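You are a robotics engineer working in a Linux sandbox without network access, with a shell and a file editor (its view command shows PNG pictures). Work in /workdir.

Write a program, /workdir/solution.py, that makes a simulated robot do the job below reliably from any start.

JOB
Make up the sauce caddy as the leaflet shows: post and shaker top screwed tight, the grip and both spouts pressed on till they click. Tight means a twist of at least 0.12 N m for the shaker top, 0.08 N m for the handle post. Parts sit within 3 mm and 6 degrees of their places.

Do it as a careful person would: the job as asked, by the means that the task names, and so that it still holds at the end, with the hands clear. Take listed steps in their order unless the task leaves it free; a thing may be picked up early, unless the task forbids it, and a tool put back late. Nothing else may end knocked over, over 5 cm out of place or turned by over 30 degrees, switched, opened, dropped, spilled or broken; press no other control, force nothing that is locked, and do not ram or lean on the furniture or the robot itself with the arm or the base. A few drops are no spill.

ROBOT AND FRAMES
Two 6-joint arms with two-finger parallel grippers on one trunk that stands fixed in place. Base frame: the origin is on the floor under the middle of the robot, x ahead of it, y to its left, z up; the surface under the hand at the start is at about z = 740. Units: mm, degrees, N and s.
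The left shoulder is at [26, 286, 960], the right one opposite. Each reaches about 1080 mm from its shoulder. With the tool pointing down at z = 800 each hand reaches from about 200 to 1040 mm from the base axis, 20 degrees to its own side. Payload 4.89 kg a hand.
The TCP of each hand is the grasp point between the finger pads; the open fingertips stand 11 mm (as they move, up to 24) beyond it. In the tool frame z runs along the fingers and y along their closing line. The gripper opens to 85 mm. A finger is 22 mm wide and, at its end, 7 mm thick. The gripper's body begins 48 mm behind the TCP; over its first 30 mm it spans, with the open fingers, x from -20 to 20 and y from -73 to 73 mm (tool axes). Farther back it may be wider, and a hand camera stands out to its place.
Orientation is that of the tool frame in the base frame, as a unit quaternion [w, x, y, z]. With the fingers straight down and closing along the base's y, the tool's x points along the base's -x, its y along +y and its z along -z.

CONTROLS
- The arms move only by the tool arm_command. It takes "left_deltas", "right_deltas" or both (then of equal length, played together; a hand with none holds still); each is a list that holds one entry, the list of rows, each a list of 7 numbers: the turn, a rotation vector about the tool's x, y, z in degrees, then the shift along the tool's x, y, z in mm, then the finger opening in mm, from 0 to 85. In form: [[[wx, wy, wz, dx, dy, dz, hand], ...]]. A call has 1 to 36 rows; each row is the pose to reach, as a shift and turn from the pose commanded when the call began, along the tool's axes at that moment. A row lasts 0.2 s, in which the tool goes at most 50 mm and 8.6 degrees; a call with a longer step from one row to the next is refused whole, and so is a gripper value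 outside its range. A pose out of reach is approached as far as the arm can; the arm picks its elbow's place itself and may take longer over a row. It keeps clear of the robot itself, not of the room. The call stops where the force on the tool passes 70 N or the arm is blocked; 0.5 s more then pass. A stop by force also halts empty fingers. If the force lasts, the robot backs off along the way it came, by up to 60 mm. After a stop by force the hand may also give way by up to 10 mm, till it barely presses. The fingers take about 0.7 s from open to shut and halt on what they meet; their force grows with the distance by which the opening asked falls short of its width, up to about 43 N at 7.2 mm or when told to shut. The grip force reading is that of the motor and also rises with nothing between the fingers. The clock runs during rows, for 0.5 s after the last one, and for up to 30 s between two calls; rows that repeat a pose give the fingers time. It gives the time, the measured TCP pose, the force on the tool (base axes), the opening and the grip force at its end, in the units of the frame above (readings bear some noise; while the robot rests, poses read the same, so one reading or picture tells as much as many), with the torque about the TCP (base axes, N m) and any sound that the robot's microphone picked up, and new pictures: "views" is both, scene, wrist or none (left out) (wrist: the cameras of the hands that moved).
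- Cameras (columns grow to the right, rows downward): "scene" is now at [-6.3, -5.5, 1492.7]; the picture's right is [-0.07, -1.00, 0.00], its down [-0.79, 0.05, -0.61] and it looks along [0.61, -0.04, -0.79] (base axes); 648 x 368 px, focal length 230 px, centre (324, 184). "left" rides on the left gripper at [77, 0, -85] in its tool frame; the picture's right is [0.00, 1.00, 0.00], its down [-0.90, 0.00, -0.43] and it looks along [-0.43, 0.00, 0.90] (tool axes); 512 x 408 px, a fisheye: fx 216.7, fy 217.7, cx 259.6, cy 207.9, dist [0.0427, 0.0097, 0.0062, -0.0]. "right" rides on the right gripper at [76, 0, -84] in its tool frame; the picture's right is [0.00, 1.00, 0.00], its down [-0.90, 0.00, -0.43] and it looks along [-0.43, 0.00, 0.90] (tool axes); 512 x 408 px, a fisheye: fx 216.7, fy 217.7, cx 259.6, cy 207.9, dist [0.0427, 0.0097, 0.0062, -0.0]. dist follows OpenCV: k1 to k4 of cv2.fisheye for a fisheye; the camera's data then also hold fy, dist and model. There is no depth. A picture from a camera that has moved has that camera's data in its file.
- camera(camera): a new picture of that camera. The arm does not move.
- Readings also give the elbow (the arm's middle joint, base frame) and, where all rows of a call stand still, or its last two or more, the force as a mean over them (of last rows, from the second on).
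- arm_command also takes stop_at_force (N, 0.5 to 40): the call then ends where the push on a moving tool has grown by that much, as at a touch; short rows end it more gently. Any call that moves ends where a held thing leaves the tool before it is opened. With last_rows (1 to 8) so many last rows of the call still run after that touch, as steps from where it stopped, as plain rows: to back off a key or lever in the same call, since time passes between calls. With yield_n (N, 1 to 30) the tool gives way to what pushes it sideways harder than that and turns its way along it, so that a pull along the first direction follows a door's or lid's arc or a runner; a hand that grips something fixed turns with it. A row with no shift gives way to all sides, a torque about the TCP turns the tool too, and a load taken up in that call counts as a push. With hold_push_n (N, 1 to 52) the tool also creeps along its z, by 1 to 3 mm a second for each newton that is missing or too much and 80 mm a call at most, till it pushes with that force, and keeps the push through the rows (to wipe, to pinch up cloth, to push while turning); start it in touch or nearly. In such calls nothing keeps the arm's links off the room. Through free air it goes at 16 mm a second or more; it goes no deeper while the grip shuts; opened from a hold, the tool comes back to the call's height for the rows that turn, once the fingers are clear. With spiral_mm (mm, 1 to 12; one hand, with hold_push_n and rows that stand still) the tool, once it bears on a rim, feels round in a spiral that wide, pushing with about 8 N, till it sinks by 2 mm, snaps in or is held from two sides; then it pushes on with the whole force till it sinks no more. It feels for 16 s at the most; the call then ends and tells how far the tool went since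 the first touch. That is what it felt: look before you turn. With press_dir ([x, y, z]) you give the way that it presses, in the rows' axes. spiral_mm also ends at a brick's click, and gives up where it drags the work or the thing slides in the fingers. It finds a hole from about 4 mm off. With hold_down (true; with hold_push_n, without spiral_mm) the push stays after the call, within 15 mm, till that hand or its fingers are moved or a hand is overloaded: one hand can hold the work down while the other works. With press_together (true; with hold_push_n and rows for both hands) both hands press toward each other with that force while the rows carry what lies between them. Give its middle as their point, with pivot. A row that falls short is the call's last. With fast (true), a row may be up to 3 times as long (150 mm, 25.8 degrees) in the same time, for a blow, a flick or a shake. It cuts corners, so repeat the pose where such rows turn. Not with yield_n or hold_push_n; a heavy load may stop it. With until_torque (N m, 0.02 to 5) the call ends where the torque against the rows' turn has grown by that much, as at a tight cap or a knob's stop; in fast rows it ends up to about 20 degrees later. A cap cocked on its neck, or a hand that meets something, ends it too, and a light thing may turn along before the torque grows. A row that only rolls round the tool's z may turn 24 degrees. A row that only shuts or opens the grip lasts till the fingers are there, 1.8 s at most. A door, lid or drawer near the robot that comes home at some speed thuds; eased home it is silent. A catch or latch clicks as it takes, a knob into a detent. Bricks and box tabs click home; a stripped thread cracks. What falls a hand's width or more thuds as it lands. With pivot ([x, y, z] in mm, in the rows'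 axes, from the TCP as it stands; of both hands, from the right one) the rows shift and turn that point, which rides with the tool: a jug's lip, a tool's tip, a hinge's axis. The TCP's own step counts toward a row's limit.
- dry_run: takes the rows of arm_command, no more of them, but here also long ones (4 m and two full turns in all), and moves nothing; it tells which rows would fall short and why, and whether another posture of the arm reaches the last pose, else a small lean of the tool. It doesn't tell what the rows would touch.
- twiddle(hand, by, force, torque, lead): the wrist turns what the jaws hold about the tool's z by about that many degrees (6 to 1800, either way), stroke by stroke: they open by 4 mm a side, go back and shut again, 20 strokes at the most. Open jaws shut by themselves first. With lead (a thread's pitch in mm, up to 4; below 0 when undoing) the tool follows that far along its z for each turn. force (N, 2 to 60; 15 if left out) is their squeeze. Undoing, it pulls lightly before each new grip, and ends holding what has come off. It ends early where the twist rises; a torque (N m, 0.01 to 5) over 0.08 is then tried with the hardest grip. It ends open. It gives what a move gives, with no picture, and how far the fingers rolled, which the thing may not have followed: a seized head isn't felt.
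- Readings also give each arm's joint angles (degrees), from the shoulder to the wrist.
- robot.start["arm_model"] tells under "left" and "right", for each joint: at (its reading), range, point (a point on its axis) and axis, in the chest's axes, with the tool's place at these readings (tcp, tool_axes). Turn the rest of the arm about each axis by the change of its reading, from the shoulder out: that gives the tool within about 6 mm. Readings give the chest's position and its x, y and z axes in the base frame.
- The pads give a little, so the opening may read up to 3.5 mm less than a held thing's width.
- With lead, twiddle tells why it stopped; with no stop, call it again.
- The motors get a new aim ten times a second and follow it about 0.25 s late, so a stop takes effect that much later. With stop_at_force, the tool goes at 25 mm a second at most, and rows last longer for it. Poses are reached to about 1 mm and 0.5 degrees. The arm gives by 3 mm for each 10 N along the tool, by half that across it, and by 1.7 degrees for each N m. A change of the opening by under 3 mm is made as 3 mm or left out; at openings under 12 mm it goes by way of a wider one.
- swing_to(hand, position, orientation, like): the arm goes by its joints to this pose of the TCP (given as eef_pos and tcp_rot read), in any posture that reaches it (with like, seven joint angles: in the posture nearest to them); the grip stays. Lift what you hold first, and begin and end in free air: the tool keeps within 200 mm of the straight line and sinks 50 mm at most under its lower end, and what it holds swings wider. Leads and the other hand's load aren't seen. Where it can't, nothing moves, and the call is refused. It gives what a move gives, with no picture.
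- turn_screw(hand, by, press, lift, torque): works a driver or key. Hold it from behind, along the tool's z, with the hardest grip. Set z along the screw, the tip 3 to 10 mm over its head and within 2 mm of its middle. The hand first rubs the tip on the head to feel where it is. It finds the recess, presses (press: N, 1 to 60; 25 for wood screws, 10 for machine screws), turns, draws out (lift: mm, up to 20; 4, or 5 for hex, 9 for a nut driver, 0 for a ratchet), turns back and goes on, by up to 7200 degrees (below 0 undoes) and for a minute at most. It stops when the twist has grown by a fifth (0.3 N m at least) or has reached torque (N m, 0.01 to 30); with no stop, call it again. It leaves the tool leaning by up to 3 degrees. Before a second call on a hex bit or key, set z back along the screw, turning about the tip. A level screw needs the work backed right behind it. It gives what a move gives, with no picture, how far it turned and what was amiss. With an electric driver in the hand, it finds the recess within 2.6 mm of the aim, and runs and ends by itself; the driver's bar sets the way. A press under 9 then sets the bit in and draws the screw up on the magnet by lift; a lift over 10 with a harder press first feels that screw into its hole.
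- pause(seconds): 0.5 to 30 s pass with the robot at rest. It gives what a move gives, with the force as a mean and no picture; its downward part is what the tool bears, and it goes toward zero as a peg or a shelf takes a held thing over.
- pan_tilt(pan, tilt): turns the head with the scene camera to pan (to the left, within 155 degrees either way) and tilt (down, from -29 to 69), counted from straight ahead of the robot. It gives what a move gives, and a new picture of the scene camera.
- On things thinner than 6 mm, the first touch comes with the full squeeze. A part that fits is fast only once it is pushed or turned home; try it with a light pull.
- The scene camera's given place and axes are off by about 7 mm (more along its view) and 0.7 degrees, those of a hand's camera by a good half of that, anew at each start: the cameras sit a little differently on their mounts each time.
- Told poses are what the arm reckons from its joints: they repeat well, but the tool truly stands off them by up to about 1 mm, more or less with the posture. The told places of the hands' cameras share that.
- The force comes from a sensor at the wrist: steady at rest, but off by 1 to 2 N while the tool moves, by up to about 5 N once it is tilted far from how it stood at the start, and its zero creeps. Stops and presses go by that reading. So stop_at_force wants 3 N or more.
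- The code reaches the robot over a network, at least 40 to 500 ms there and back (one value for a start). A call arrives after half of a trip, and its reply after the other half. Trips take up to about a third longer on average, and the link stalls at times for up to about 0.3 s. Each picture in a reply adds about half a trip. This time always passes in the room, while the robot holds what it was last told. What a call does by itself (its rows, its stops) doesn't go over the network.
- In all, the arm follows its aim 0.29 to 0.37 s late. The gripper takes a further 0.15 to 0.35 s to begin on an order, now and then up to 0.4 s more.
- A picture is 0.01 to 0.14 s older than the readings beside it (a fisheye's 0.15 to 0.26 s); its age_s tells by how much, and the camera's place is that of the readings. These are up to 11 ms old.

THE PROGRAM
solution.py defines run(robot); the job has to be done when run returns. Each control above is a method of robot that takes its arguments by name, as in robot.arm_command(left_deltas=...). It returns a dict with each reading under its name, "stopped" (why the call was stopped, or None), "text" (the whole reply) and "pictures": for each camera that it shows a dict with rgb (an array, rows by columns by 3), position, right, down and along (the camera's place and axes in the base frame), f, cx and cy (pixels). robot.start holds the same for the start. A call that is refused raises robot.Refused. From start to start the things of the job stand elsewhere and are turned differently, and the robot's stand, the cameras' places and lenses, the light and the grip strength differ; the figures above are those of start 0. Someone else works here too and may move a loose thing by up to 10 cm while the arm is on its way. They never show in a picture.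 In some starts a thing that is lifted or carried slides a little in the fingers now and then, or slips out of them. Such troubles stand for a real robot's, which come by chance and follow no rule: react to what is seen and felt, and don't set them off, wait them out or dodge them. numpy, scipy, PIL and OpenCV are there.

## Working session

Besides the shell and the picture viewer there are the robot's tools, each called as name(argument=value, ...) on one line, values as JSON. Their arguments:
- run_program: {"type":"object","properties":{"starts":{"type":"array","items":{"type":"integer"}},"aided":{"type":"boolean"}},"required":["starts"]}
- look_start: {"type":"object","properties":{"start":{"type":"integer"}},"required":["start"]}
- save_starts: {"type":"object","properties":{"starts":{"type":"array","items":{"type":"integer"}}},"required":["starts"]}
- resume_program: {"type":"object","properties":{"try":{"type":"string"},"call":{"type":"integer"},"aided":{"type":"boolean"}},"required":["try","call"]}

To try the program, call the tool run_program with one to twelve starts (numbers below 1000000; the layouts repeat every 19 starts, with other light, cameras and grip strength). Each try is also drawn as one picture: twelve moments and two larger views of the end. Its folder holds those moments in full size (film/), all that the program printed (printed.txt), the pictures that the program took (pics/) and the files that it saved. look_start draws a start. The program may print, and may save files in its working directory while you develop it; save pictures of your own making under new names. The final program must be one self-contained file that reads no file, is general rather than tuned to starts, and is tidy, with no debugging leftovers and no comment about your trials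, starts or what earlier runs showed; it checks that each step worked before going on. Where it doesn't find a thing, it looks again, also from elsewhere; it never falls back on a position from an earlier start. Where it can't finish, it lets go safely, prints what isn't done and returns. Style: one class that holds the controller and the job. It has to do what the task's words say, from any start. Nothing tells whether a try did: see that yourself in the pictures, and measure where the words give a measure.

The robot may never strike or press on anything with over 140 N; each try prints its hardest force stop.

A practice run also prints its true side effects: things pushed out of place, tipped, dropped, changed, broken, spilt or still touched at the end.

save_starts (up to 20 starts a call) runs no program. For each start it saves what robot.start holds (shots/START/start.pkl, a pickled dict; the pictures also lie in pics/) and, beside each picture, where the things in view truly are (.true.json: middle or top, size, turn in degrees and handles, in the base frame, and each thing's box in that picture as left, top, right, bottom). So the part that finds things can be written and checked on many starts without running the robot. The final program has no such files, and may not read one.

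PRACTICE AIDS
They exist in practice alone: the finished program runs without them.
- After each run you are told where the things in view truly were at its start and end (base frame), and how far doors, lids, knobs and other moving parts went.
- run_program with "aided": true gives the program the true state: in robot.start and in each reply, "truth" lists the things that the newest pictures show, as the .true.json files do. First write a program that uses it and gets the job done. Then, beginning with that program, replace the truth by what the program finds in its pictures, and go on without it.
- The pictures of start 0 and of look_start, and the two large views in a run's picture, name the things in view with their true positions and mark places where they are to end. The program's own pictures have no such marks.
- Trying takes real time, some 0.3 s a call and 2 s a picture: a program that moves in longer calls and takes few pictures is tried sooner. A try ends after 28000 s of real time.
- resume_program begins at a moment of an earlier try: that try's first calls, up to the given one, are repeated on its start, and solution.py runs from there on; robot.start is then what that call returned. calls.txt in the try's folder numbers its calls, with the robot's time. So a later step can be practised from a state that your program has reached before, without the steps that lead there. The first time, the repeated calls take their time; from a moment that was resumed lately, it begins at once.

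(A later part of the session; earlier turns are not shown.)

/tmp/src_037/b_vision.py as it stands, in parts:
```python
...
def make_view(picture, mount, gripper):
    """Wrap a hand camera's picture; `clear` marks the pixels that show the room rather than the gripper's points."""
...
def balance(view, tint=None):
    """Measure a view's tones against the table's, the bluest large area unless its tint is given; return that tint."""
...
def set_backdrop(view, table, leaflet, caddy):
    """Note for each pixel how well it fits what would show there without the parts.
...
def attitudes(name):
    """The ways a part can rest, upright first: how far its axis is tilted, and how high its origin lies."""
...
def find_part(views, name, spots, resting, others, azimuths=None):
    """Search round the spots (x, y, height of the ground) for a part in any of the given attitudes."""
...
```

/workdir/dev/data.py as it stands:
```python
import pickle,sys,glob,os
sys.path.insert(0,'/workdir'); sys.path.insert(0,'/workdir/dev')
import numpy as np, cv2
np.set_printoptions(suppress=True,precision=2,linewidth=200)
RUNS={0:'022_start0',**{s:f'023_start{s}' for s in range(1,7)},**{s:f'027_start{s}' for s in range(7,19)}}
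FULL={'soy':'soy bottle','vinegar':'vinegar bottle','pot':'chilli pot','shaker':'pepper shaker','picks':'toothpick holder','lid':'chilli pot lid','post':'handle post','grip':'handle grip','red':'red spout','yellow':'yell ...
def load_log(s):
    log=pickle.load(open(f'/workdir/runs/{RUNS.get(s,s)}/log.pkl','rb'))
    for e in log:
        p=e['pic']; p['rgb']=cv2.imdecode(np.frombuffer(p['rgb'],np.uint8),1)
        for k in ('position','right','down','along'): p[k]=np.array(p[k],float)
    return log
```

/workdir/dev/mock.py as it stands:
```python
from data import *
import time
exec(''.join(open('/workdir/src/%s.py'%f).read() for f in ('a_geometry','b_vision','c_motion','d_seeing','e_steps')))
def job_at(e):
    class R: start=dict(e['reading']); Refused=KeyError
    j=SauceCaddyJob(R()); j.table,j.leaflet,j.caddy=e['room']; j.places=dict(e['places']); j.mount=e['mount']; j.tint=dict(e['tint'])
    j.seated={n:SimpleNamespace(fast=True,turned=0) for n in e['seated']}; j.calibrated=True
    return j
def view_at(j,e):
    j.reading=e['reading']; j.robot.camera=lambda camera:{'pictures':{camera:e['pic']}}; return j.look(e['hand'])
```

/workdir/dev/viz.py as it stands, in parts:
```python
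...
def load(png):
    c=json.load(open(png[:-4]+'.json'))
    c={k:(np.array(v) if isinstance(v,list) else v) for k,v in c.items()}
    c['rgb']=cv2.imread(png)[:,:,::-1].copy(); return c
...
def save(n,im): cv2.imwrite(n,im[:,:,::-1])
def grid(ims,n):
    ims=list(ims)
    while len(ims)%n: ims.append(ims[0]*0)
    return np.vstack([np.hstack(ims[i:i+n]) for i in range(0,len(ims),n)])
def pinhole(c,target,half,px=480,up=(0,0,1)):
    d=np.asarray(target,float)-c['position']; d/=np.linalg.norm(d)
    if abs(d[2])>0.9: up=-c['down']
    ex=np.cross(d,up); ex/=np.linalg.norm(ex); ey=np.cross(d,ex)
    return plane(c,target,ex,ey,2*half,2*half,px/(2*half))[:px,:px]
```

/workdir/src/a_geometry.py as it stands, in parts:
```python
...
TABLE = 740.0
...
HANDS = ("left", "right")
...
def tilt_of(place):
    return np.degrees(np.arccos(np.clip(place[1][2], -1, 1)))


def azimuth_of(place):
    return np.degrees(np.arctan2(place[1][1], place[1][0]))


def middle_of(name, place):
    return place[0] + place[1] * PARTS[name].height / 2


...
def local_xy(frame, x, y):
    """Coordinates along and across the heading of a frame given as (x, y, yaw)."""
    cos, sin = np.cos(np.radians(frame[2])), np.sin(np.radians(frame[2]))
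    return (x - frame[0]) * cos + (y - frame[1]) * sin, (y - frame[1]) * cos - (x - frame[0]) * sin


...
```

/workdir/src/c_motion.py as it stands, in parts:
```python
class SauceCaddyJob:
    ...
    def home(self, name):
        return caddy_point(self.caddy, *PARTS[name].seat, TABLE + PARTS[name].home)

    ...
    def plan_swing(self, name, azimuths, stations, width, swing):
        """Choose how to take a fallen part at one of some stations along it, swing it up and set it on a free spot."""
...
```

run_program(starts=[100,101,102,103,104,105,106,107,108,109])

```text
start 100: the program ran to its end; ended at 940 s after 531 calls; force stops 0; side effects: none; picture: runs/039_start100/film.png
truly, at the start (base frame, mm): wooden caddy middle [730.0, -44.0, 761.0], turned -109.0 degrees; soy bottle middle [708.0, -378.0, 794.0], turned -60.0 degrees; vinegar bottle middle [614.0, -386.0, 799.0], turned 167.0 degrees; chilli pot middle [759.0, 230.0, 766.0], turned 49.0 degrees; pepper shaker middle [681.0, 197.0, 776.0], turned -53.0 degrees; toothpick holder middle [727.0, -283.0, 776.0], turned -65.0 degrees; chilli pot lid middle [647.0, -299.0, 754.0], turned 87.0 degrees; handle post middle [576.0, -206.0, 751.0], turned 179.0 degrees; handle grip middle [584.0, 74.0, 753.0], turned -35.0 degrees; red spout middle [816.0, -309.0, 756.0], turned 82.0 degrees; yellow spout middle [587.0, -122.0, 756.0], turned 115.0 degrees; shaker top middle [766.0, 139.0, 749.0], turned 16.0 degrees; clay lid middle [745.0, -513.0, 754.0], turned -90.0 degrees; tea strainer middle [745.0, -600.0, 765.0], turned -90.0 degrees; tea tray middle [560.0, -655.0, 747.0], turned 0.0 degrees
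truly, at the end (base frame, mm): wooden caddy middle [730.0, -44.0, 761.0], turned -109.0 degrees; soy bottle middle [782.0, 9.0, 804.0], turned -121.0 degrees; vinegar bottle middle [736.0, -118.0, 809.0], turned 107.0 degrees; chilli pot middle [723.0, 29.0, 776.0], turned -102.0 degrees; pepper shaker middle [703.0, -34.0, 786.0], turned 92.0 degrees; toothpick holder middle [679.0, -99.0, 786.0], turned -140.0 degrees; chilli pot lid middle [723.0, 30.0, 809.0], turned -19.0 degrees; handle post middle [758.0, -54.0, 843.0], turned -50.0 degrees; handle grip middle [758.0, -54.0, 918.0], turned -125.0 degrees; red spout middle [782.0, 9.0, 865.0], turned 20.0 degrees; yellow spout middle [736.0, -118.0, 875.0], turned 55.0 degrees; shaker top middle [703.0, -34.0, 823.0], turned -109.0 degrees; tea tray middle [560.0, -655.0, 747.0], turned 0.0 degrees; clay lid middle [745.0, -513.0, 754.0], turned -90.0 degrees; tea strainer middle [745.0, -600.0, 765.0], turned -90.0 degrees
truly, parts that move: door lever turns from 0 (shut) to 40 (open) degrees: -0 at the start, -0 to -0 on the way, -0 at the end
The caddy is made up.

start 101: the program ran to its end; ended at 873 s after 546 calls; force stops 0; side effects: none; picture: runs/039_start101/film.png
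truly, at the start (base frame, mm): wooden caddy middle [623.0, -3.0, 761.0], turned 90.0 degrees; soy bottle middle [828.0, -205.0, 794.0], turned -82.0 degrees; vinegar bottle middle [513.0, -201.0, 799.0], turned -89.0 degrees; chilli pot middle [458.0, 312.0, 766.0], turned -73.0 degrees; pepper shaker middle [580.0, 216.0, 776.0], turned 26.0 degrees; toothpick holder middle [572.0, 140.0, 776.0], turned -58.0 degrees; chilli pot lid middle [587.0, -303.0, 754.0], turned -50.0 degrees; handle post middle [690.0, -203.0, 751.0], turned -22.0 degrees; handle grip middle [706.0, -306.0, 753.0], turned -83.0 degrees; red spout middle [472.0, -64.0, 756.0], turned 43.0 degrees; yellow spout middle [499.0, 77.0, 756.0], turned 162.0 degrees; shaker top middle [529.0, 296.0, 749.0], turned 85.0 degrees; clay lid middle [645.0, -413.0, 754.0], turned -90.0 degrees; tea strainer middle [645.0, -500.0, 765.0], turned -90.0 degrees; caddy leaflet middle [820.0, 101.0, 883.0], turned -90.0 degrees; clay cup middle [645.0, -586.0, 765.0], turned -90.0 degrees
truly, at the end (base frame, mm): wooden caddy middle [623.0, -3.0, 761.0], turned 90.0 degrees; soy bottle middle [592.0, -70.0, 804.0], turned -102.0 degrees; vinegar bottle middle [595.0, 66.0, 809.0], turned -134.0 degrees; chilli pot middle [653.0, -70.0, 776.0], turned -163.0 degrees; pepper shaker middle [652.0, -4.0, 786.0], turned -141.0 degrees; toothpick holder middle [654.0, 65.0, 786.0], turned -88.0 degrees; chilli pot lid middle [654.0, -70.0, 809.0], turned -140.0 degrees; handle post middle [593.0, -3.0, 843.0], turned 128.0 degrees; handle grip middle [593.0, -3.0, 918.0], turned 7.0 degrees; red spout middle [592.0, -70.0, 865.0], turned -90.0 degrees; yellow spout middle [595.0, 66.0, 875.0], turned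 -83.0 degrees; shaker top middle [652.0, -4.0, 823.0], turned -27.0 degrees; tea tray middle [460.0, -555.0, 747.0], turned 0.0 degrees; tea strainer middle [645.0, -500.0, 765.0], turned -90.0 degrees; clay cup middle [645.0, -586.0, 765.0], turned -90.0 degrees; clay lid middle [645.0, -413.0, 754.0], turned -90.0 degrees
truly, parts that move: light switch rocker turns from -7 (shut) to 7 (open) degrees: 7 at the start, 7 to 7 on the way, 7 at the end; door lever turns from 0 (shut) to 40 (open) degrees: -0 at the start, -0 to -0 on the way, -0 at the end
The caddy is made up.

start 102: the program ran to its end; ended at 840 s after 531 calls; force stops 0; side effects: none; picture: runs/039_start102/film.png
truly, at the start (base frame, mm): wooden caddy middle [436.0, -67.0, 761.0], turned -175.0 degrees; soy bottle middle [594.0, -106.0, 794.0], turned -130.0 degrees; vinegar bottle middle [576.0, -188.0, 799.0], turned 141.0 degrees; chilli pot middle [367.0, 91.0, 766.0], turned -116.0 degrees; pepper shaker middle [470.0, 53.0, 776.0], turned -147.0 degrees; toothpick holder middle [559.0, 173.0, 776.0], turned 58.0 degrees; chilli pot lid middle [380.0, -424.0, 754.0], turned -93.0 degrees; handle post middle [426.0, -318.0, 751.0], turned 177.0 degrees; handle grip middle [367.0, -214.0, 753.0], turned 0.0 degrees; red spout middle [501.0, -229.0, 756.0], turned -167.0 degrees; yellow spout middle [441.0, 176.0, 756.0], turned -117.0 degrees; shaker top middle [588.0, 8.0, 749.0], turned -30.0 degrees; clay lid middle [545.0, -563.0, 754.0], turned -90.0 degrees; tea strainer middle [545.0, -650.0, 765.0], turned -90.0 degrees; caddy leaflet middle [716.0, -55.0, 883.0], turned -90.0 degrees; clay cup middle [545.0, -736.0, 765.0], turned -90.0 degrees
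truly, at the end (base frame, mm): wooden caddy middle [436.0, -67.0, 761.0], turned -175.0 degrees; soy bottle middle [507.0, -92.0, 804.0], turned 140.0 degrees; vinegar bottle middle [372.0, -103.0, 809.0], turned 50.0 degrees; chilli pot middle [500.0, -31.0, 776.0], turned 34.0 degrees; pepper shaker middle [434.0, -36.0, 786.0], turned 138.0 degrees; toothpick holder middle [366.0, -44.0, 786.0], turned -77.0 degrees; chilli pot lid middle [500.0, -31.0, 809.0], turned -73.0 degrees; handle post middle [439.0, -97.0, 843.0], turned -152.0 degrees; handle grip middle [439.0, -97.0, 918.0], turned -90.0 degrees; red spout middle [507.0, -92.0, 865.0], turned 104.0 degrees; yellow spout middle [372.0, -103.0, 875.0], turned 154.0 degrees; shaker top middle [434.0, -36.0, 823.0], turned -106.0 degrees; clay lid middle [545.0, -563.0, 754.0], turned -90.0 degrees; tea strainer middle [545.0, -650.0, 765.0], turned -90.0 degrees; tea tray middle [360.0, -705.0, 747.0], turned 0.0 degrees; clay cup middle [545.0, -736.0, 765.0], turned -90.0 degrees
truly, parts that move: door lever turns from 0 (shut) to 40 (open) degrees: -0 at the start, -0 to -0 on the way, -0 at the end
The caddy is made up.

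start 103: the program ran to its end; ended at 1720 s after 958 calls; force stops 0; side effects: none; picture: runs/039_start103/film.png
truly, at the start (base frame, mm): wooden caddy middle [515.0, 19.0, 761.0], turned 174.0 degrees; soy bottle middle [367.0, -341.0, 794.0], turned -60.0 degrees; vinegar bottle middle [630.0, -293.0, 799.0], turned -113.0 degrees; chilli pot middle [332.0, 167.0, 766.0], turned -17.0 degrees; pepper shaker middle [449.0, -154.0, 776.0], turned -11.0 degrees; toothpick holder middle [396.0, 295.0, 776.0], turned 145.0 degrees; chilli pot lid middle [522.0, -129.0, 754.0], turned 176.0 degrees; handle post middle [333.0, 52.0, 751.0], turned 157.0 degrees; handle grip middle [438.0, 161.0, 753.0], turned -53.0 degrees; red spout middle [392.0, -145.0, 756.0], turned -73.0 degrees; yellow spout middle [550.0, 137.0, 756.0], turned -82.0 degrees; shaker top middle [538.0, 263.0, 749.0], turned -150.0 degrees; caddy leaflet middle [716.0, 45.0, 883.0], turned -90.0 degrees; clay lid middle [545.0, -463.0, 754.0], turned -90.0 degrees; light switch rocker middle [786.0, 150.0, 1243.0], turned to 7.0 degrees (shut -7.0, open 7.0); tea strainer middle [545.0, -550.0, 765.0], turned -90.0 degrees
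truly, at the end (base frame, mm): wooden caddy middle [515.0, 18.0, 761.0], turned 174.0 degrees; soy bottle middle [580.0, -21.0, 804.0], turned -151.0 degrees; vinegar bottle middle [445.0, -4.0, 809.0], turned 156.0 degrees; chilli pot middle [586.0, 40.0, 776.0], turned 73.0 degrees; pepper shaker middle [602.0, -91.0, 758.0], turned -68.0 degrees; toothpick holder middle [396.0, 295.0, 776.0], turned 145.0 degrees; chilli pot lid middle [514.0, -132.0, 754.0], turned 167.0 degrees; handle post middle [511.0, -12.0, 843.0], turned -37.0 degrees; handle grip middle [511.0, -12.0, 918.0], turned -135.0 degrees; red spout middle [580.0, -21.0, 865.0], turned -24.0 degrees; yellow spout middle [445.0, -4.0, 875.0], turned -107.0 degrees; shaker top middle [538.0, 263.0, 749.0], turned -150.0 degrees; tea strainer middle [545.0, -550.0, 765.0], turned -90.0 degrees; tea tray middle [360.0, -605.0, 747.0], turned 0.0 degrees; clay lid middle [545.0, -463.0, 754.0], turned -90.0 degrees; clay cup middle [545.0, -636.0, 765.0], turned -90.0 degrees
truly, parts that move: light switch rocker turns from -7 (shut) to 7 (open) degrees: 7 at the start, 7 to 7 on the way, 7 at the end; door lever turns from 0 (shut) to 40 (open) degrees: -0 at the start, -0 to -0 on the way, -0 at the end
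Setback: the yellow spout slipped out of the fingers.
Setback: the fingers met something over the yellow spout.
Setback: the pepper shaker slipped out of the fingers.
Setback: no room to take hold of the pepper shaker.
Setback: no room to take hold of the pepper shaker.
Setback: no room to take hold of the pepper shaker.
Setback: no room to take hold of the pepper shaker.
Setback: no room to take hold of the pepper shaker.
Not done: pepper shaker, toothpick holder, shaker top, chilli pot lid.

start 104: the program ran to its end; ended at 932 s after 617 calls; force stops 0; side effects: none; picture: runs/039_start104/film.png
truly, at the start (base frame, mm): wooden caddy middle [645.0, -20.0, 761.0], turned -88.0 degrees; soy bottle middle [537.0, -180.0, 794.0], turned -22.0 degrees; vinegar bottle middle [794.0, -224.0, 799.0], turned 75.0 degrees; chilli pot middle [640.0, 194.0, 766.0], turned 12.0 degrees; pepper shaker middle [676.0, 293.0, 776.0], turned -73.0 degrees; toothpick holder middle [515.0, -328.0, 776.0], turned 154.0 degrees; chilli pot lid middle [658.0, -286.0, 754.0], turned -114.0 degrees; handle post middle [501.0, -30.0, 751.0], turned -137.0 degrees; handle grip middle [491.0, 50.0, 753.0], turned -134.0 degrees; red spout middle [451.0, -199.0, 756.0], turned 52.0 degrees; yellow spout middle [446.0, -111.0, 756.0], turned 65.0 degrees; shaker top middle [464.0, 117.0, 749.0], turned 136.0 degrees; clay lid middle [645.0, -463.0, 754.0], turned -90.0 degrees; caddy leaflet middle [810.0, 82.0, 883.0], turned -92.0 degrees; tea strainer middle [645.0, -550.0, 765.0], turned -90.0 degrees; light switch rocker middle [886.0, 150.0, 1243.0], turned to 7.0 degrees (shut -7.0, open 7.0)
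truly, at the end (base frame, mm): wooden caddy middle [646.0, -20.0, 761.0], turned -88.0 degrees; soy bottle middle [675.0, 48.0, 804.0], turned -157.0 degrees; vinegar bottle middle [678.0, -88.0, 809.0], turned -60.0 degrees; chilli pot middle [615.0, 48.0, 776.0], turned -109.0 degrees; pepper shaker middle [617.0, -20.0, 786.0], turned -14.0 degrees; toothpick holder middle [619.0, -89.0, 786.0], turned 94.0 degrees; chilli pot lid middle [614.0, 48.0, 809.0], turned 156.0 degrees; handle post middle [676.0, -19.0, 843.0], turned -135.0 degrees; handle grip middle [676.0, -19.0, 918.0], turned 136.0 degrees; red spout middle [675.0, 48.0, 865.0], turned -84.0 degrees; yellow spout middle [678.0, -88.0, 875.0], turned -68.0 degrees; shaker top middle [617.0, -20.0, 823.0], turned 115.0 degrees; tea tray middle [460.0, -605.0, 747.0], turned 0.0 degrees; tea strainer middle [645.0, -550.0, 765.0], turned -90.0 degrees; clay lid middle [645.0, -463.0, 754.0], turned -90.0 degrees; clay cup middle [645.0, -636.0, 765.0], turned -90.0 degrees
truly, parts that move: light switch rocker turns from -7 (shut) to 7 (open) degrees: 7 at the start, 7 to 7 on the way, 7 at the end; door lever turns from 0 (shut) to 40 (open) degrees: -0 at the start, -0 to -0 on the way, -0 at the end
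Setback: the shaker top is not where it was.
The caddy is made up.

start 105: the program ran to its end; ended at 910 s after 541 calls; force stops 0; side effects: none; picture: runs/039_start105/film.png
truly, at the start (base frame, mm): wooden caddy middle [436.0, -39.0, 761.0], turned 98.0 degrees; soy bottle middle [402.0, -253.0, 794.0], turned 100.0 degrees; vinegar bottle middle [603.0, -253.0, 799.0], turned -49.0 degrees; chilli pot middle [378.0, 220.0, 766.0], turned 169.0 degrees; pepper shaker middle [565.0, 78.0, 776.0], turned -64.0 degrees; toothpick holder middle [573.0, 147.0, 776.0], turned -30.0 degrees; chilli pot lid middle [718.0, -341.0, 754.0], turned 131.0 degrees; handle post middle [504.0, -246.0, 751.0], turned -103.0 degrees; handle grip middle [333.0, -202.0, 753.0], turned 71.0 degrees; red spout middle [360.0, -409.0, 756.0], turned 172.0 degrees; yellow spout middle [480.0, 178.0, 756.0], turned -82.0 degrees; shaker top middle [479.0, 245.0, 749.0], turned 87.0 degrees; caddy leaflet middle [692.0, 18.0, 883.0], turned -90.0 degrees; light switch rocker middle [785.0, 100.0, 1243.0], turned to 7.0 degrees (shut -7.0, open 7.0); clay lid middle [545.0, -513.0, 754.0], turned -90.0 degrees; tea strainer middle [545.0, -600.0, 765.0], turned -90.0 degrees
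truly, at the end (base frame, mm): wooden caddy middle [435.0, -39.0, 761.0], turned 98.0 degrees; soy bottle middle [415.0, -111.0, 804.0], turned -35.0 degrees; vinegar bottle middle [396.0, 23.0, 809.0], turned 176.0 degrees; chilli pot middle [475.0, -103.0, 776.0], turned 95.0 degrees; pepper shaker middle [466.0, -35.0, 786.0], turned 163.0 degrees; toothpick holder middle [456.0, 31.0, 786.0], turned 107.0 degrees; chilli pot lid middle [474.0, -103.0, 809.0], turned 81.0 degrees; handle post middle [405.0, -43.0, 843.0], turned -128.0 degrees; handle grip middle [405.0, -43.0, 918.0], turned 161.0 degrees; red spout middle [415.0, -111.0, 865.0], turned 86.0 degrees; yellow spout middle [396.0, 23.0, 875.0], turned 145.0 degrees; shaker top middle [466.0, -35.0, 823.0], turned -16.0 degrees; tea strainer middle [545.0, -600.0, 765.0], turned -90.0 degrees; clay lid middle [545.0, -513.0, 754.0], turned -90.0 degrees; tea tray middle [360.0, -655.0, 747.0], turned 0.0 degrees; clay cup middle [545.0, -686.0, 765.0], turned -90.0 degrees
truly, parts that move: light switch rocker turns from -7 (shut) to 7 (open) degrees: 7 at the start, 7 to 7 on the way, 7 at the end; door lever turns from 0 (shut) to 40 (open) degrees: -0 at the start, -0 to -0 on the way, -0 at the end
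The caddy is made up.

start 106: the program ran to its end; ended at 944 s after 535 calls; force stops 0; side effects: none; picture: runs/039_start106/film.png
truly, at the start (base frame, mm): wooden caddy middle [712.0, -25.0, 761.0], turned -99.0 degrees; soy bottle middle [706.0, -222.0, 794.0], turned 75.0 degrees; vinegar bottle middle [585.0, -216.0, 799.0], turned 179.0 degrees; chilli pot middle [631.0, 223.0, 766.0], turned 61.0 degrees; pepper shaker middle [766.0, 194.0, 776.0], turned 173.0 degrees; toothpick holder middle [593.0, 64.0, 776.0], turned -73.0 degrees; chilli pot lid middle [570.0, -350.0, 754.0], turned 126.0 degrees; handle post middle [539.0, -48.0, 750.0], turned -131.0 degrees; handle grip middle [868.0, -278.0, 753.0], turned -28.0 degrees; red spout middle [697.0, -295.0, 756.0], turned -166.0 degrees; yellow spout middle [734.0, 134.0, 756.0], turned -51.0 degrees; shaker top middle [706.0, 199.0, 749.0], turned 120.0 degrees; clay lid middle [745.0, -513.0, 754.0], turned -90.0 degrees; tea strainer middle [745.0, -600.0, 765.0], turned -90.0 degrees; tea tray middle [560.0, -655.0, 747.0], turned 0.0 degrees; clay cup middle [745.0, -686.0, 765.0], turned -90.0 degrees
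truly, at the end (base frame, mm): wooden caddy middle [713.0, -25.0, 761.0], turned -100.0 degrees; soy bottle middle [755.0, 37.0, 804.0], turned 31.0 degrees; vinegar bottle middle [732.0, -97.0, 809.0], turned 134.0 degrees; chilli pot middle [696.0, 47.0, 776.0], turned -74.0 degrees; pepper shaker middle [684.0, -19.0, 786.0], turned 133.0 degrees; toothpick holder middle [673.0, -87.0, 786.0], turned -164.0 degrees; chilli pot lid middle [696.0, 46.0, 809.0], turned 36.0 degrees; handle post middle [742.0, -30.0, 843.0], turned -48.0 degrees; handle grip middle [742.0, -30.0, 918.0], turned -118.0 degrees; red spout middle [755.0, 37.0, 865.0], turned 151.0 degrees; yellow spout middle [732.0, -97.0, 875.0], turned -51.0 degrees; shaker top middle [684.0, -19.0, 823.0], turned -98.0 degrees; tea tray middle [560.0, -655.0, 747.0], turned 0.0 degrees; clay lid middle [745.0, -513.0, 754.0], turned -90.0 degrees; tea strainer middle [745.0, -600.0, 765.0], turned -90.0 degrees
truly, parts that move: light switch rocker turns from -7 (shut) to 7 (open) degrees: 7 at the start, 7 to 7 on the way, 7 at the end; door lever turns from 0 (shut) to 40 (open) degrees: -0 at the start, -0 to -0 on the way, -0 at the end
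The caddy is made up.

start 107: the program ran to its end; ended at 894 s after 532 calls; force stops 0; side effects: none; picture: runs/039_start107/film.png
truly, at the start (base frame, mm): wooden caddy middle [681.0, -47.0, 761.0], turned -69.0 degrees; soy bottle middle [828.0, -299.0, 794.0], turned -172.0 degrees; vinegar bottle middle [639.0, -246.0, 799.0], turned -60.0 degrees; chilli pot middle [517.0, 216.0, 766.0], turned -105.0 degrees; pepper shaker middle [732.0, 190.0, 776.0], turned -51.0 degrees; toothpick holder middle [515.0, -80.0, 776.0], turned 84.0 degrees; chilli pot lid middle [509.0, 28.0, 754.0], turned -28.0 degrees; handle post middle [486.0, -251.0, 751.0], turned -57.0 degrees; handle grip middle [643.0, -354.0, 753.0], turned 129.0 degrees; red spout middle [619.0, 114.0, 756.0], turned -130.0 degrees; yellow spout middle [682.0, 263.0, 756.0], turned -60.0 degrees; shaker top middle [524.0, 287.0, 749.0], turned 58.0 degrees; clay lid middle [695.0, -463.0, 754.0], turned -90.0 degrees; door lever middle [976.0, 512.0, 1021.0], turned to -0.0 degrees (shut 0.0, open 40.0); tea strainer middle [695.0, -550.0, 765.0], turned -90.0 degrees; caddy leaflet middle [866.0, 45.0, 883.0], turned -90.0 degrees
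truly, at the end (base frame, mm): wooden caddy middle [682.0, -45.0, 761.0], turned -70.0 degrees; soy bottle middle [687.0, 29.0, 804.0], turned 68.0 degrees; vinegar bottle middle [732.0, -99.0, 809.0], turned 180.0 degrees; chilli pot middle [631.0, 9.0, 776.0], turned 150.0 degrees; pepper shaker middle [653.0, -56.0, 786.0], turned -69.0 degrees; toothpick holder middle [677.0, -119.0, 786.0], turned 8.0 degrees; chilli pot lid middle [631.0, 9.0, 809.0], turned -118.0 degrees; handle post middle [710.0, -35.0, 843.0], turned 86.0 degrees; handle grip middle [710.0, -35.0, 918.0], turned 79.0 degrees; red spout middle [687.0, 29.0, 865.0], turned 109.0 degrees; yellow spout middle [732.0, -99.0, 875.0], turned -180.0 degrees; shaker top middle [653.0, -56.0, 823.0], turned 132.0 degrees; tea tray middle [510.0, -605.0, 747.0], turned 0.0 degrees; tea strainer middle [695.0, -550.0, 765.0], turned -90.0 degrees; clay lid middle [695.0, -463.0, 754.0], turned -90.0 degrees; clay cup middle [695.0, -636.0, 765.0], turned -90.0 degrees
truly, parts that move: door lever turns from 0 (shut) to 40 (open) degrees: -0 at the start, -0 to -0 on the way, -0 at the end; light switch rocker turns from -7 (shut) to 7 (open) degrees: 7 at the start, 7 to 7 on the way, 7 at the end
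The caddy is made up.

start 108: the program ran to its end; ended at 932 s after 562 calls; force stops 0; side effects: none; picture: runs/039_start108/film.png
truly, at the start (base frame, mm): wooden caddy middle [579.0, 52.0, 761.0], turned -103.0 degrees; soy bottle middle [450.0, -126.0, 794.0], turned -82.0 degrees; vinegar bottle middle [442.0, -223.0, 799.0], turned 180.0 degrees; chilli pot middle [493.0, 282.0, 766.0], turned 0.0 degrees; pepper shaker middle [505.0, 350.0, 776.0], turned -52.0 degrees; toothpick holder middle [453.0, 26.0, 776.0], turned -169.0 degrees; chilli pot lid middle [600.0, -230.0, 754.0], turned -106.0 degrees; handle post middle [675.0, -146.0, 751.0], turned 22.0 degrees; handle grip middle [372.0, -144.0, 753.0], turned -166.0 degrees; red spout middle [437.0, 108.0, 756.0], turned 96.0 degrees; yellow spout middle [451.0, -23.0, 756.0], turned -176.0 degrees; shaker top middle [440.0, 179.0, 749.0], turned 37.0 degrees; caddy leaflet middle [762.0, 132.0, 883.0], turned -89.0 degrees; clay lid middle [595.0, -363.0, 754.0], turned -90.0 degrees; tea strainer middle [595.0, -450.0, 765.0], turned -90.0 degrees; tea tray middle [410.0, -505.0, 747.0], turned 0.0 degrees
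truly, at the end (base frame, mm): wooden caddy middle [582.0, 53.0, 761.0], turned -103.0 degrees; soy bottle middle [627.0, 112.0, 804.0], turned -126.0 degrees; vinegar bottle middle [595.0, -20.0, 809.0], turned 134.0 degrees; chilli pot middle [569.0, 126.0, 776.0], turned -164.0 degrees; pepper shaker middle [554.0, 60.0, 786.0], turned 42.0 degrees; toothpick holder middle [537.0, -6.0, 786.0], turned 116.0 degrees; chilli pot lid middle [568.0, 127.0, 809.0], turned 149.0 degrees; handle post middle [612.0, 46.0, 843.0], turned -151.0 degrees; handle grip middle [612.0, 46.0, 918.0], turned 143.0 degrees; red spout middle [627.0, 112.0, 865.0], turned 82.0 degrees; yellow spout middle [595.0, -20.0, 875.0], turned 153.0 degrees; shaker top middle [554.0, 60.0, 823.0], turned -35.0 degrees; tea tray middle [410.0, -505.0, 747.0], turned 0.0 degrees; tea strainer middle [595.0, -450.0, 765.0], turned -90.0 degrees; clay cup middle [595.0, -536.0, 765.0], turned -90.0 degrees; clay teapot middle [624.0, -670.0, 776.0], turned -90.0 degrees
truly, parts that move: door lever turns from 0 (shut) to 40 (open) degrees: -0 at the start, -0 to -0 on the way, -0 at the end
The caddy is made up.

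start 109: the program ran to its end; ended at 972 s after 540 calls; force stops 0; side effects: none; picture: runs/039_start109/film.png
truly, at the start (base frame, mm): wooden caddy middle [697.0, -89.0, 761.0], turned -95.0 degrees; soy bottle middle [574.0, -289.0, 794.0], turned 92.0 degrees; vinegar bottle middle [890.0, -311.0, 799.0], turned 106.0 degrees; chilli pot middle [654.0, 94.0, 766.0], turned 162.0 degrees; pepper shaker middle [513.0, 75.0, 776.0], turned -87.0 degrees; toothpick holder middle [546.0, 132.0, 776.0], turned 27.0 degrees; chilli pot lid middle [571.0, -365.0, 754.0], turned 166.0 degrees; handle post middle [736.0, -258.0, 751.0], turned 1.0 degrees; handle grip middle [697.0, -354.0, 753.0], turned 7.0 degrees; red spout middle [511.0, -178.0, 756.0], turned -164.0 degrees; yellow spout middle [580.0, -57.0, 756.0], turned 169.0 degrees; shaker top middle [587.0, 224.0, 749.0], turned 99.0 degrees; clay lid middle [695.0, -513.0, 754.0], turned -90.0 degrees; tea strainer middle [695.0, -600.0, 765.0], turned -90.0 degrees; tea tray middle [510.0, -655.0, 747.0], turned 0.0 degrees; caddy leaflet middle [866.0, -5.0, 883.0], turned -90.0 degrees
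truly, at the end (base frame, mm): wooden caddy middle [697.0, -89.0, 761.0], turned -95.0 degrees; soy bottle middle [733.0, -25.0, 804.0], turned 49.0 degrees; vinegar bottle middle [720.0, -159.0, 809.0], turned 136.0 degrees; chilli pot middle [673.0, -17.0, 776.0], turned 28.0 degrees; pepper shaker middle [668.0, -85.0, 786.0], turned -100.0 degrees; toothpick holder middle [661.0, -154.0, 786.0], turned -34.0 degrees; chilli pot lid middle [674.0, -17.0, 809.0], turned 76.0 degrees; handle post middle [727.0, -91.0, 843.0], turned -166.0 degrees; handle grip middle [727.0, -91.0, 918.0], turned -82.0 degrees; red spout middle [733.0, -25.0, 865.0], turned 151.0 degrees; yellow spout middle [720.0, -159.0, 875.0], turned 123.0 degrees; shaker top middle [668.0, -85.0, 823.0], turned -4.0 degrees; tea tray middle [510.0, -655.0, 747.0], turned 0.0 degrees; tea strainer middle [695.0, -600.0, 765.0], turned -90.0 degrees; clay lid middle [695.0, -513.0, 754.0], turned -90.0 degrees; clay cup middle [695.0, -686.0, 765.0], turned -90.0 degrees
truly, parts that move: door lever turns from 0 (shut) to 40 (open) degrees: -0 at the start, -0 to -0 on the way, -0 at the end
The caddy is made up.
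```

View /workdir/runs/039_start103/film.png

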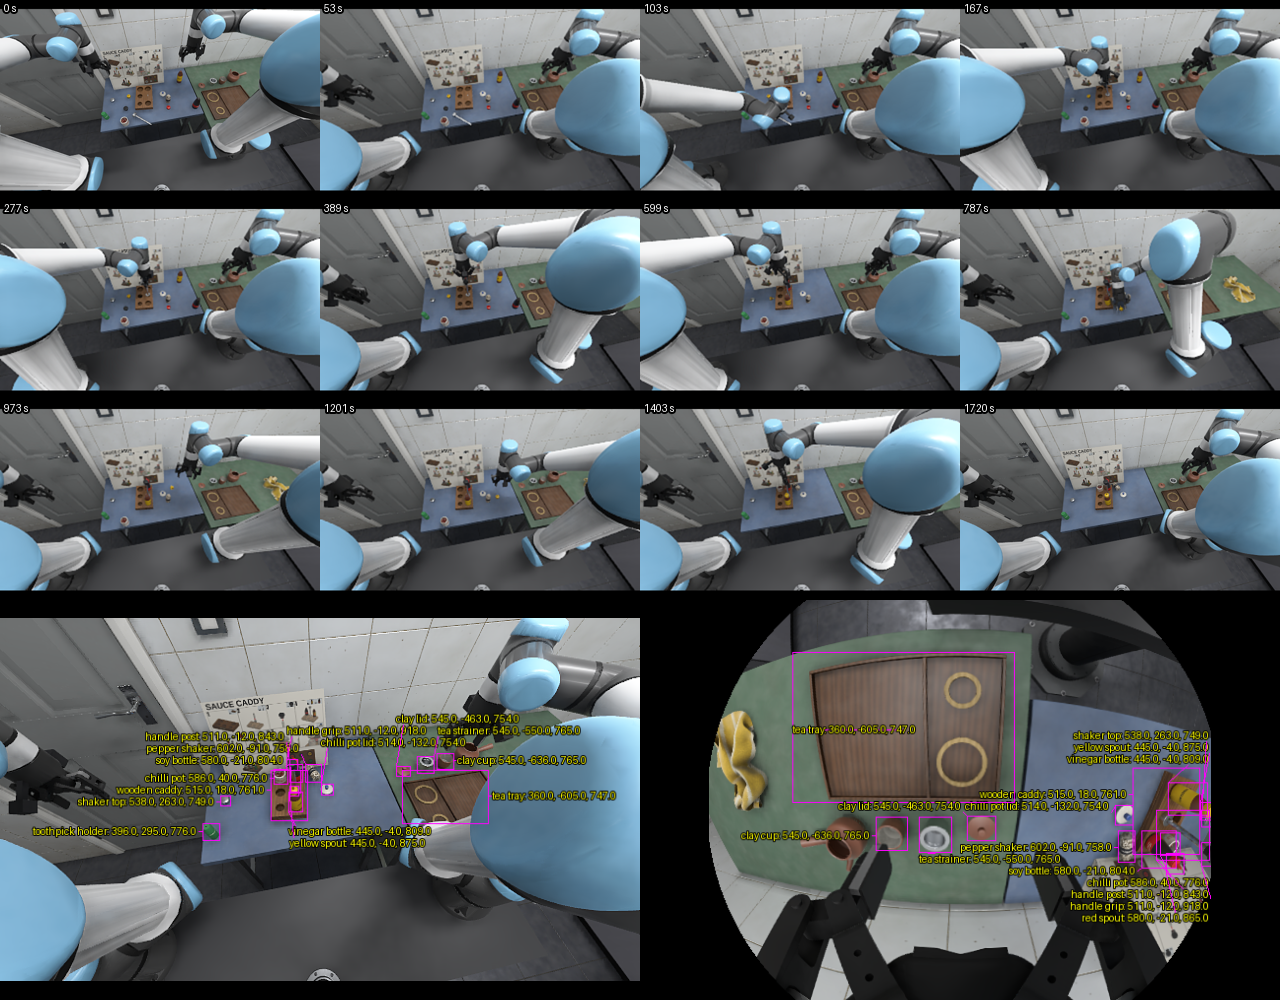

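View /workdir/runs/039_start105/film.png

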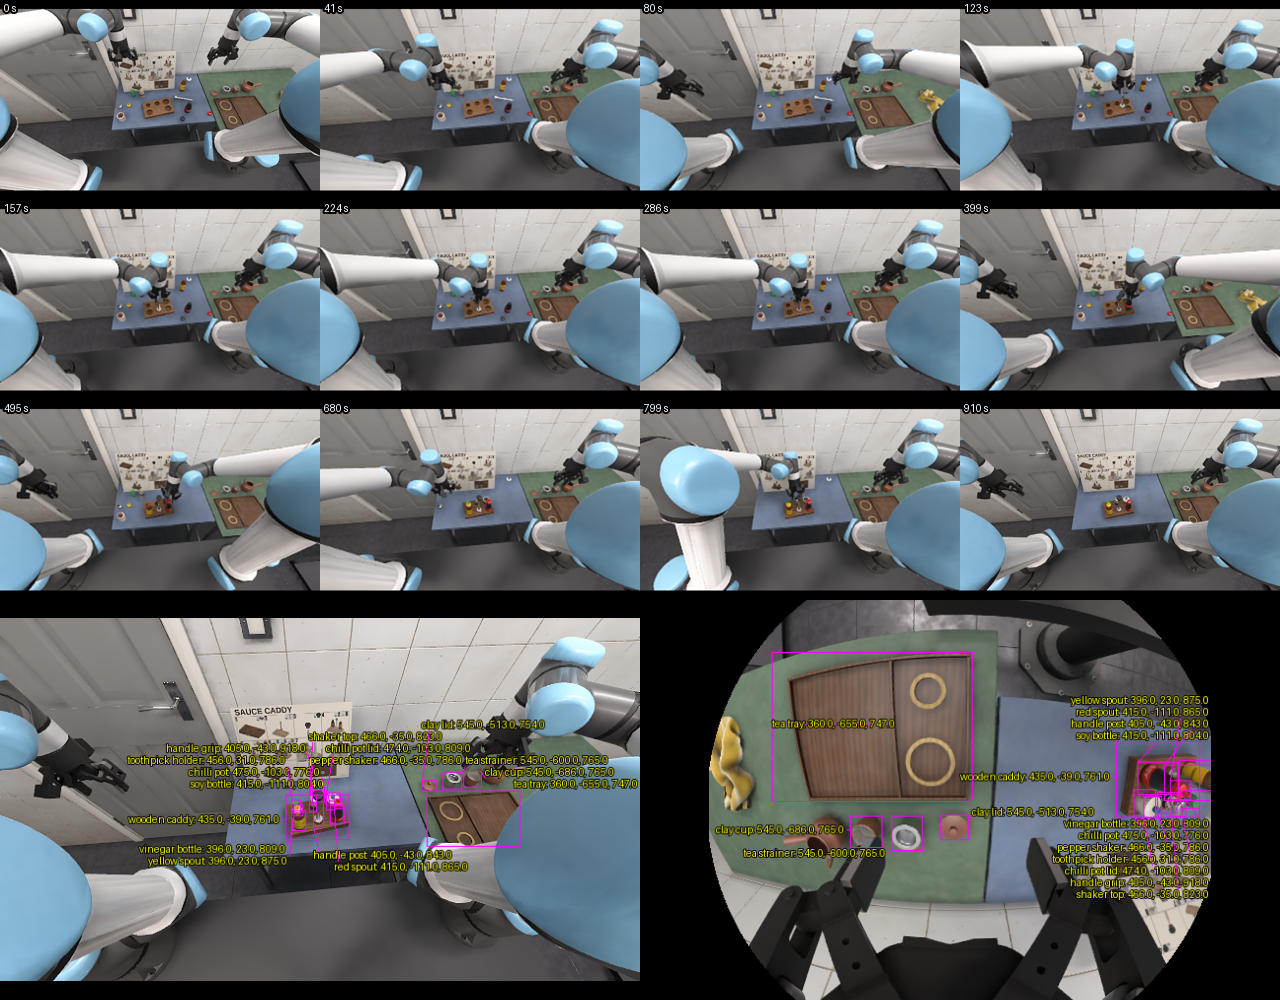

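```bash
cd /workdir; cp solution.py dev/solution_039.py; cp -r src dev/src_039_backup; ls runs/039_start103/pics | tail -30 | paste -sd' '; ls runs/039_start103/pics | wc -l
```

```text
944_left.json 944_left.png 947_left.json 947_left.png 950_left.json 950_left.png 956_right.json 956_right.png 959_right.json 959_right.png 963_right.json 963_right.png 966_right.json 966_right.png 969_right.json 969_right.png 972_right.json 972_right.png 981_left.json 981_left.png 984_left.json 984_left.png 987_left.json 987_left.png 990_left.json 990_left.png 993_left.json 993_left.png 996_left.json 996_left.png
394
```

```bash
cd /workdir/dev; cat > t10.py <<'EOF'
from mock import *
import json
from PIL import Image
log=pickle.load(open('/workdir/runs/037_start46/log.pkl','rb'))
e=[e for e in log if e['tag']=='fetch shaker'][0]
j=job_at(e); j.caddy=np.array([515,18,174.]); j.mount={h:np.zeros(6) for h in HANDS}; j.tint={}
for n in j.seated: j.places[n]=(j.home(n),Z)
j.places['lid']=(np.array([514,-132,TABLE]),Z); del j.places['shaker']
files=sorted(glob.glob('/workdir/runs/039_start103/pics/*.json'),key=lambda f:int(os.path.basename(f).split('_')[0]))[-12:]
vs=[]
for f in files:
    p=json.load(open(f)); p['rgb']=np.array(Image.open(f[:-4]+'png').convert('RGB')); h=f.split('_')[-1][:-5]
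    v=make_view(p,np.zeros(6),np.zeros((1,3))); j.tint.setdefault(h,balance(v,j.tint.get(h))); set_backdrop(v,j.table,j.leaflet,j.caddy); vs.append(v)
r=find_part(vs,'shaker',grid(602+np.arange(-12,13,6),-91+np.arange(-12,13,6),TABLE),attitudes('shaker'),j.places)
print(middle_of('shaker',r.place),tilt_of(r.place),azimuth_of(r.place),r.shares,j.leaflet,j.table,local_xy(j.caddy,602,-91))
j.places['shaker']=r.place; az=azimuth_of(r.place)
pickle.dump((j.table,j.leaflet,j.caddy,j.places,list(j.seated),e['reading']),open('state103.pkl','wb'))
for tag,a in (('swing',([az],(38,),36,90)),('shift',([az],(38,),36,0)),('shift other side',([az+180],(38,),36,0)),('shift stations',([az,az+180],(38,25,50,15),36,0)),('ends',([az+90],[36.5],73,0)),('ends other',([az-90],[36.5],73,0))):
    print(tag,j.plan_swing('shaker',*a))
from viz import pinhole, save
import viz
ims=[]
for f in files:
    p=json.load(open(f)); p['rgb']=np.array(Image.open(f[:-4]+'png').convert('RGB')); p['model']='fisheye'
    for k in ('position','right','down','along'): p[k]=np.array(p[k],float)
    ims.append((np.linalg.norm(p['position']-[602,-91,758]),p))
save('/tmp/a.png',viz.grid([pinhole(p,np.array([602,-91,758.]),130,300) for _,p in sorted(ims,key=lambda t:t[0])[:4]],4))
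EOF
python3 t10.py
```

```text
[600.5  -88.75 758.  ] 90.0 -158.0 [np.float64(0.7532435836368329), np.float64(0.7165778783541413)] [646.12  43.     0.12] [ 306.  794. -384.  332.] (np.float64(-97.91700739321404), np.float64(99.30891029085592))
swing namespace(merit=np.float64(-6.209055093083858), hand='right', pick=array([590.44, -92.81, 768.38,  22.  ,  42.  ]), put=array([ 581.19, -202.99,  787.35,  -60.  ,  -48.  ]), width=36, spot=array([ 576., -194.,  740.]), upright=np.True_)
shift namespace(merit=np.float64(-7.54833110926749), hand='right', pick=array([590.44, -92.81, 768.38,  22.  ,  42.  ]), put=array([ 421.42, -123.39,  768.38,  120.  ,   42.  ]), width=36, spot=array([ 416., -114.,  740.]), upright=np.False_)
shift other side None
shift stations namespace(merit=np.float64(4.397237969772588), hand='right', pick=array([579.32, -97.31, 768.38,  22.  ,  42.  ]), put=array([ 433.5 , -128.69,  768.38,  140.  ,   42.  ]), width=36, spot=array([ 416., -114.,  740.]), upright=np.False_)
ends None
ends other None
```

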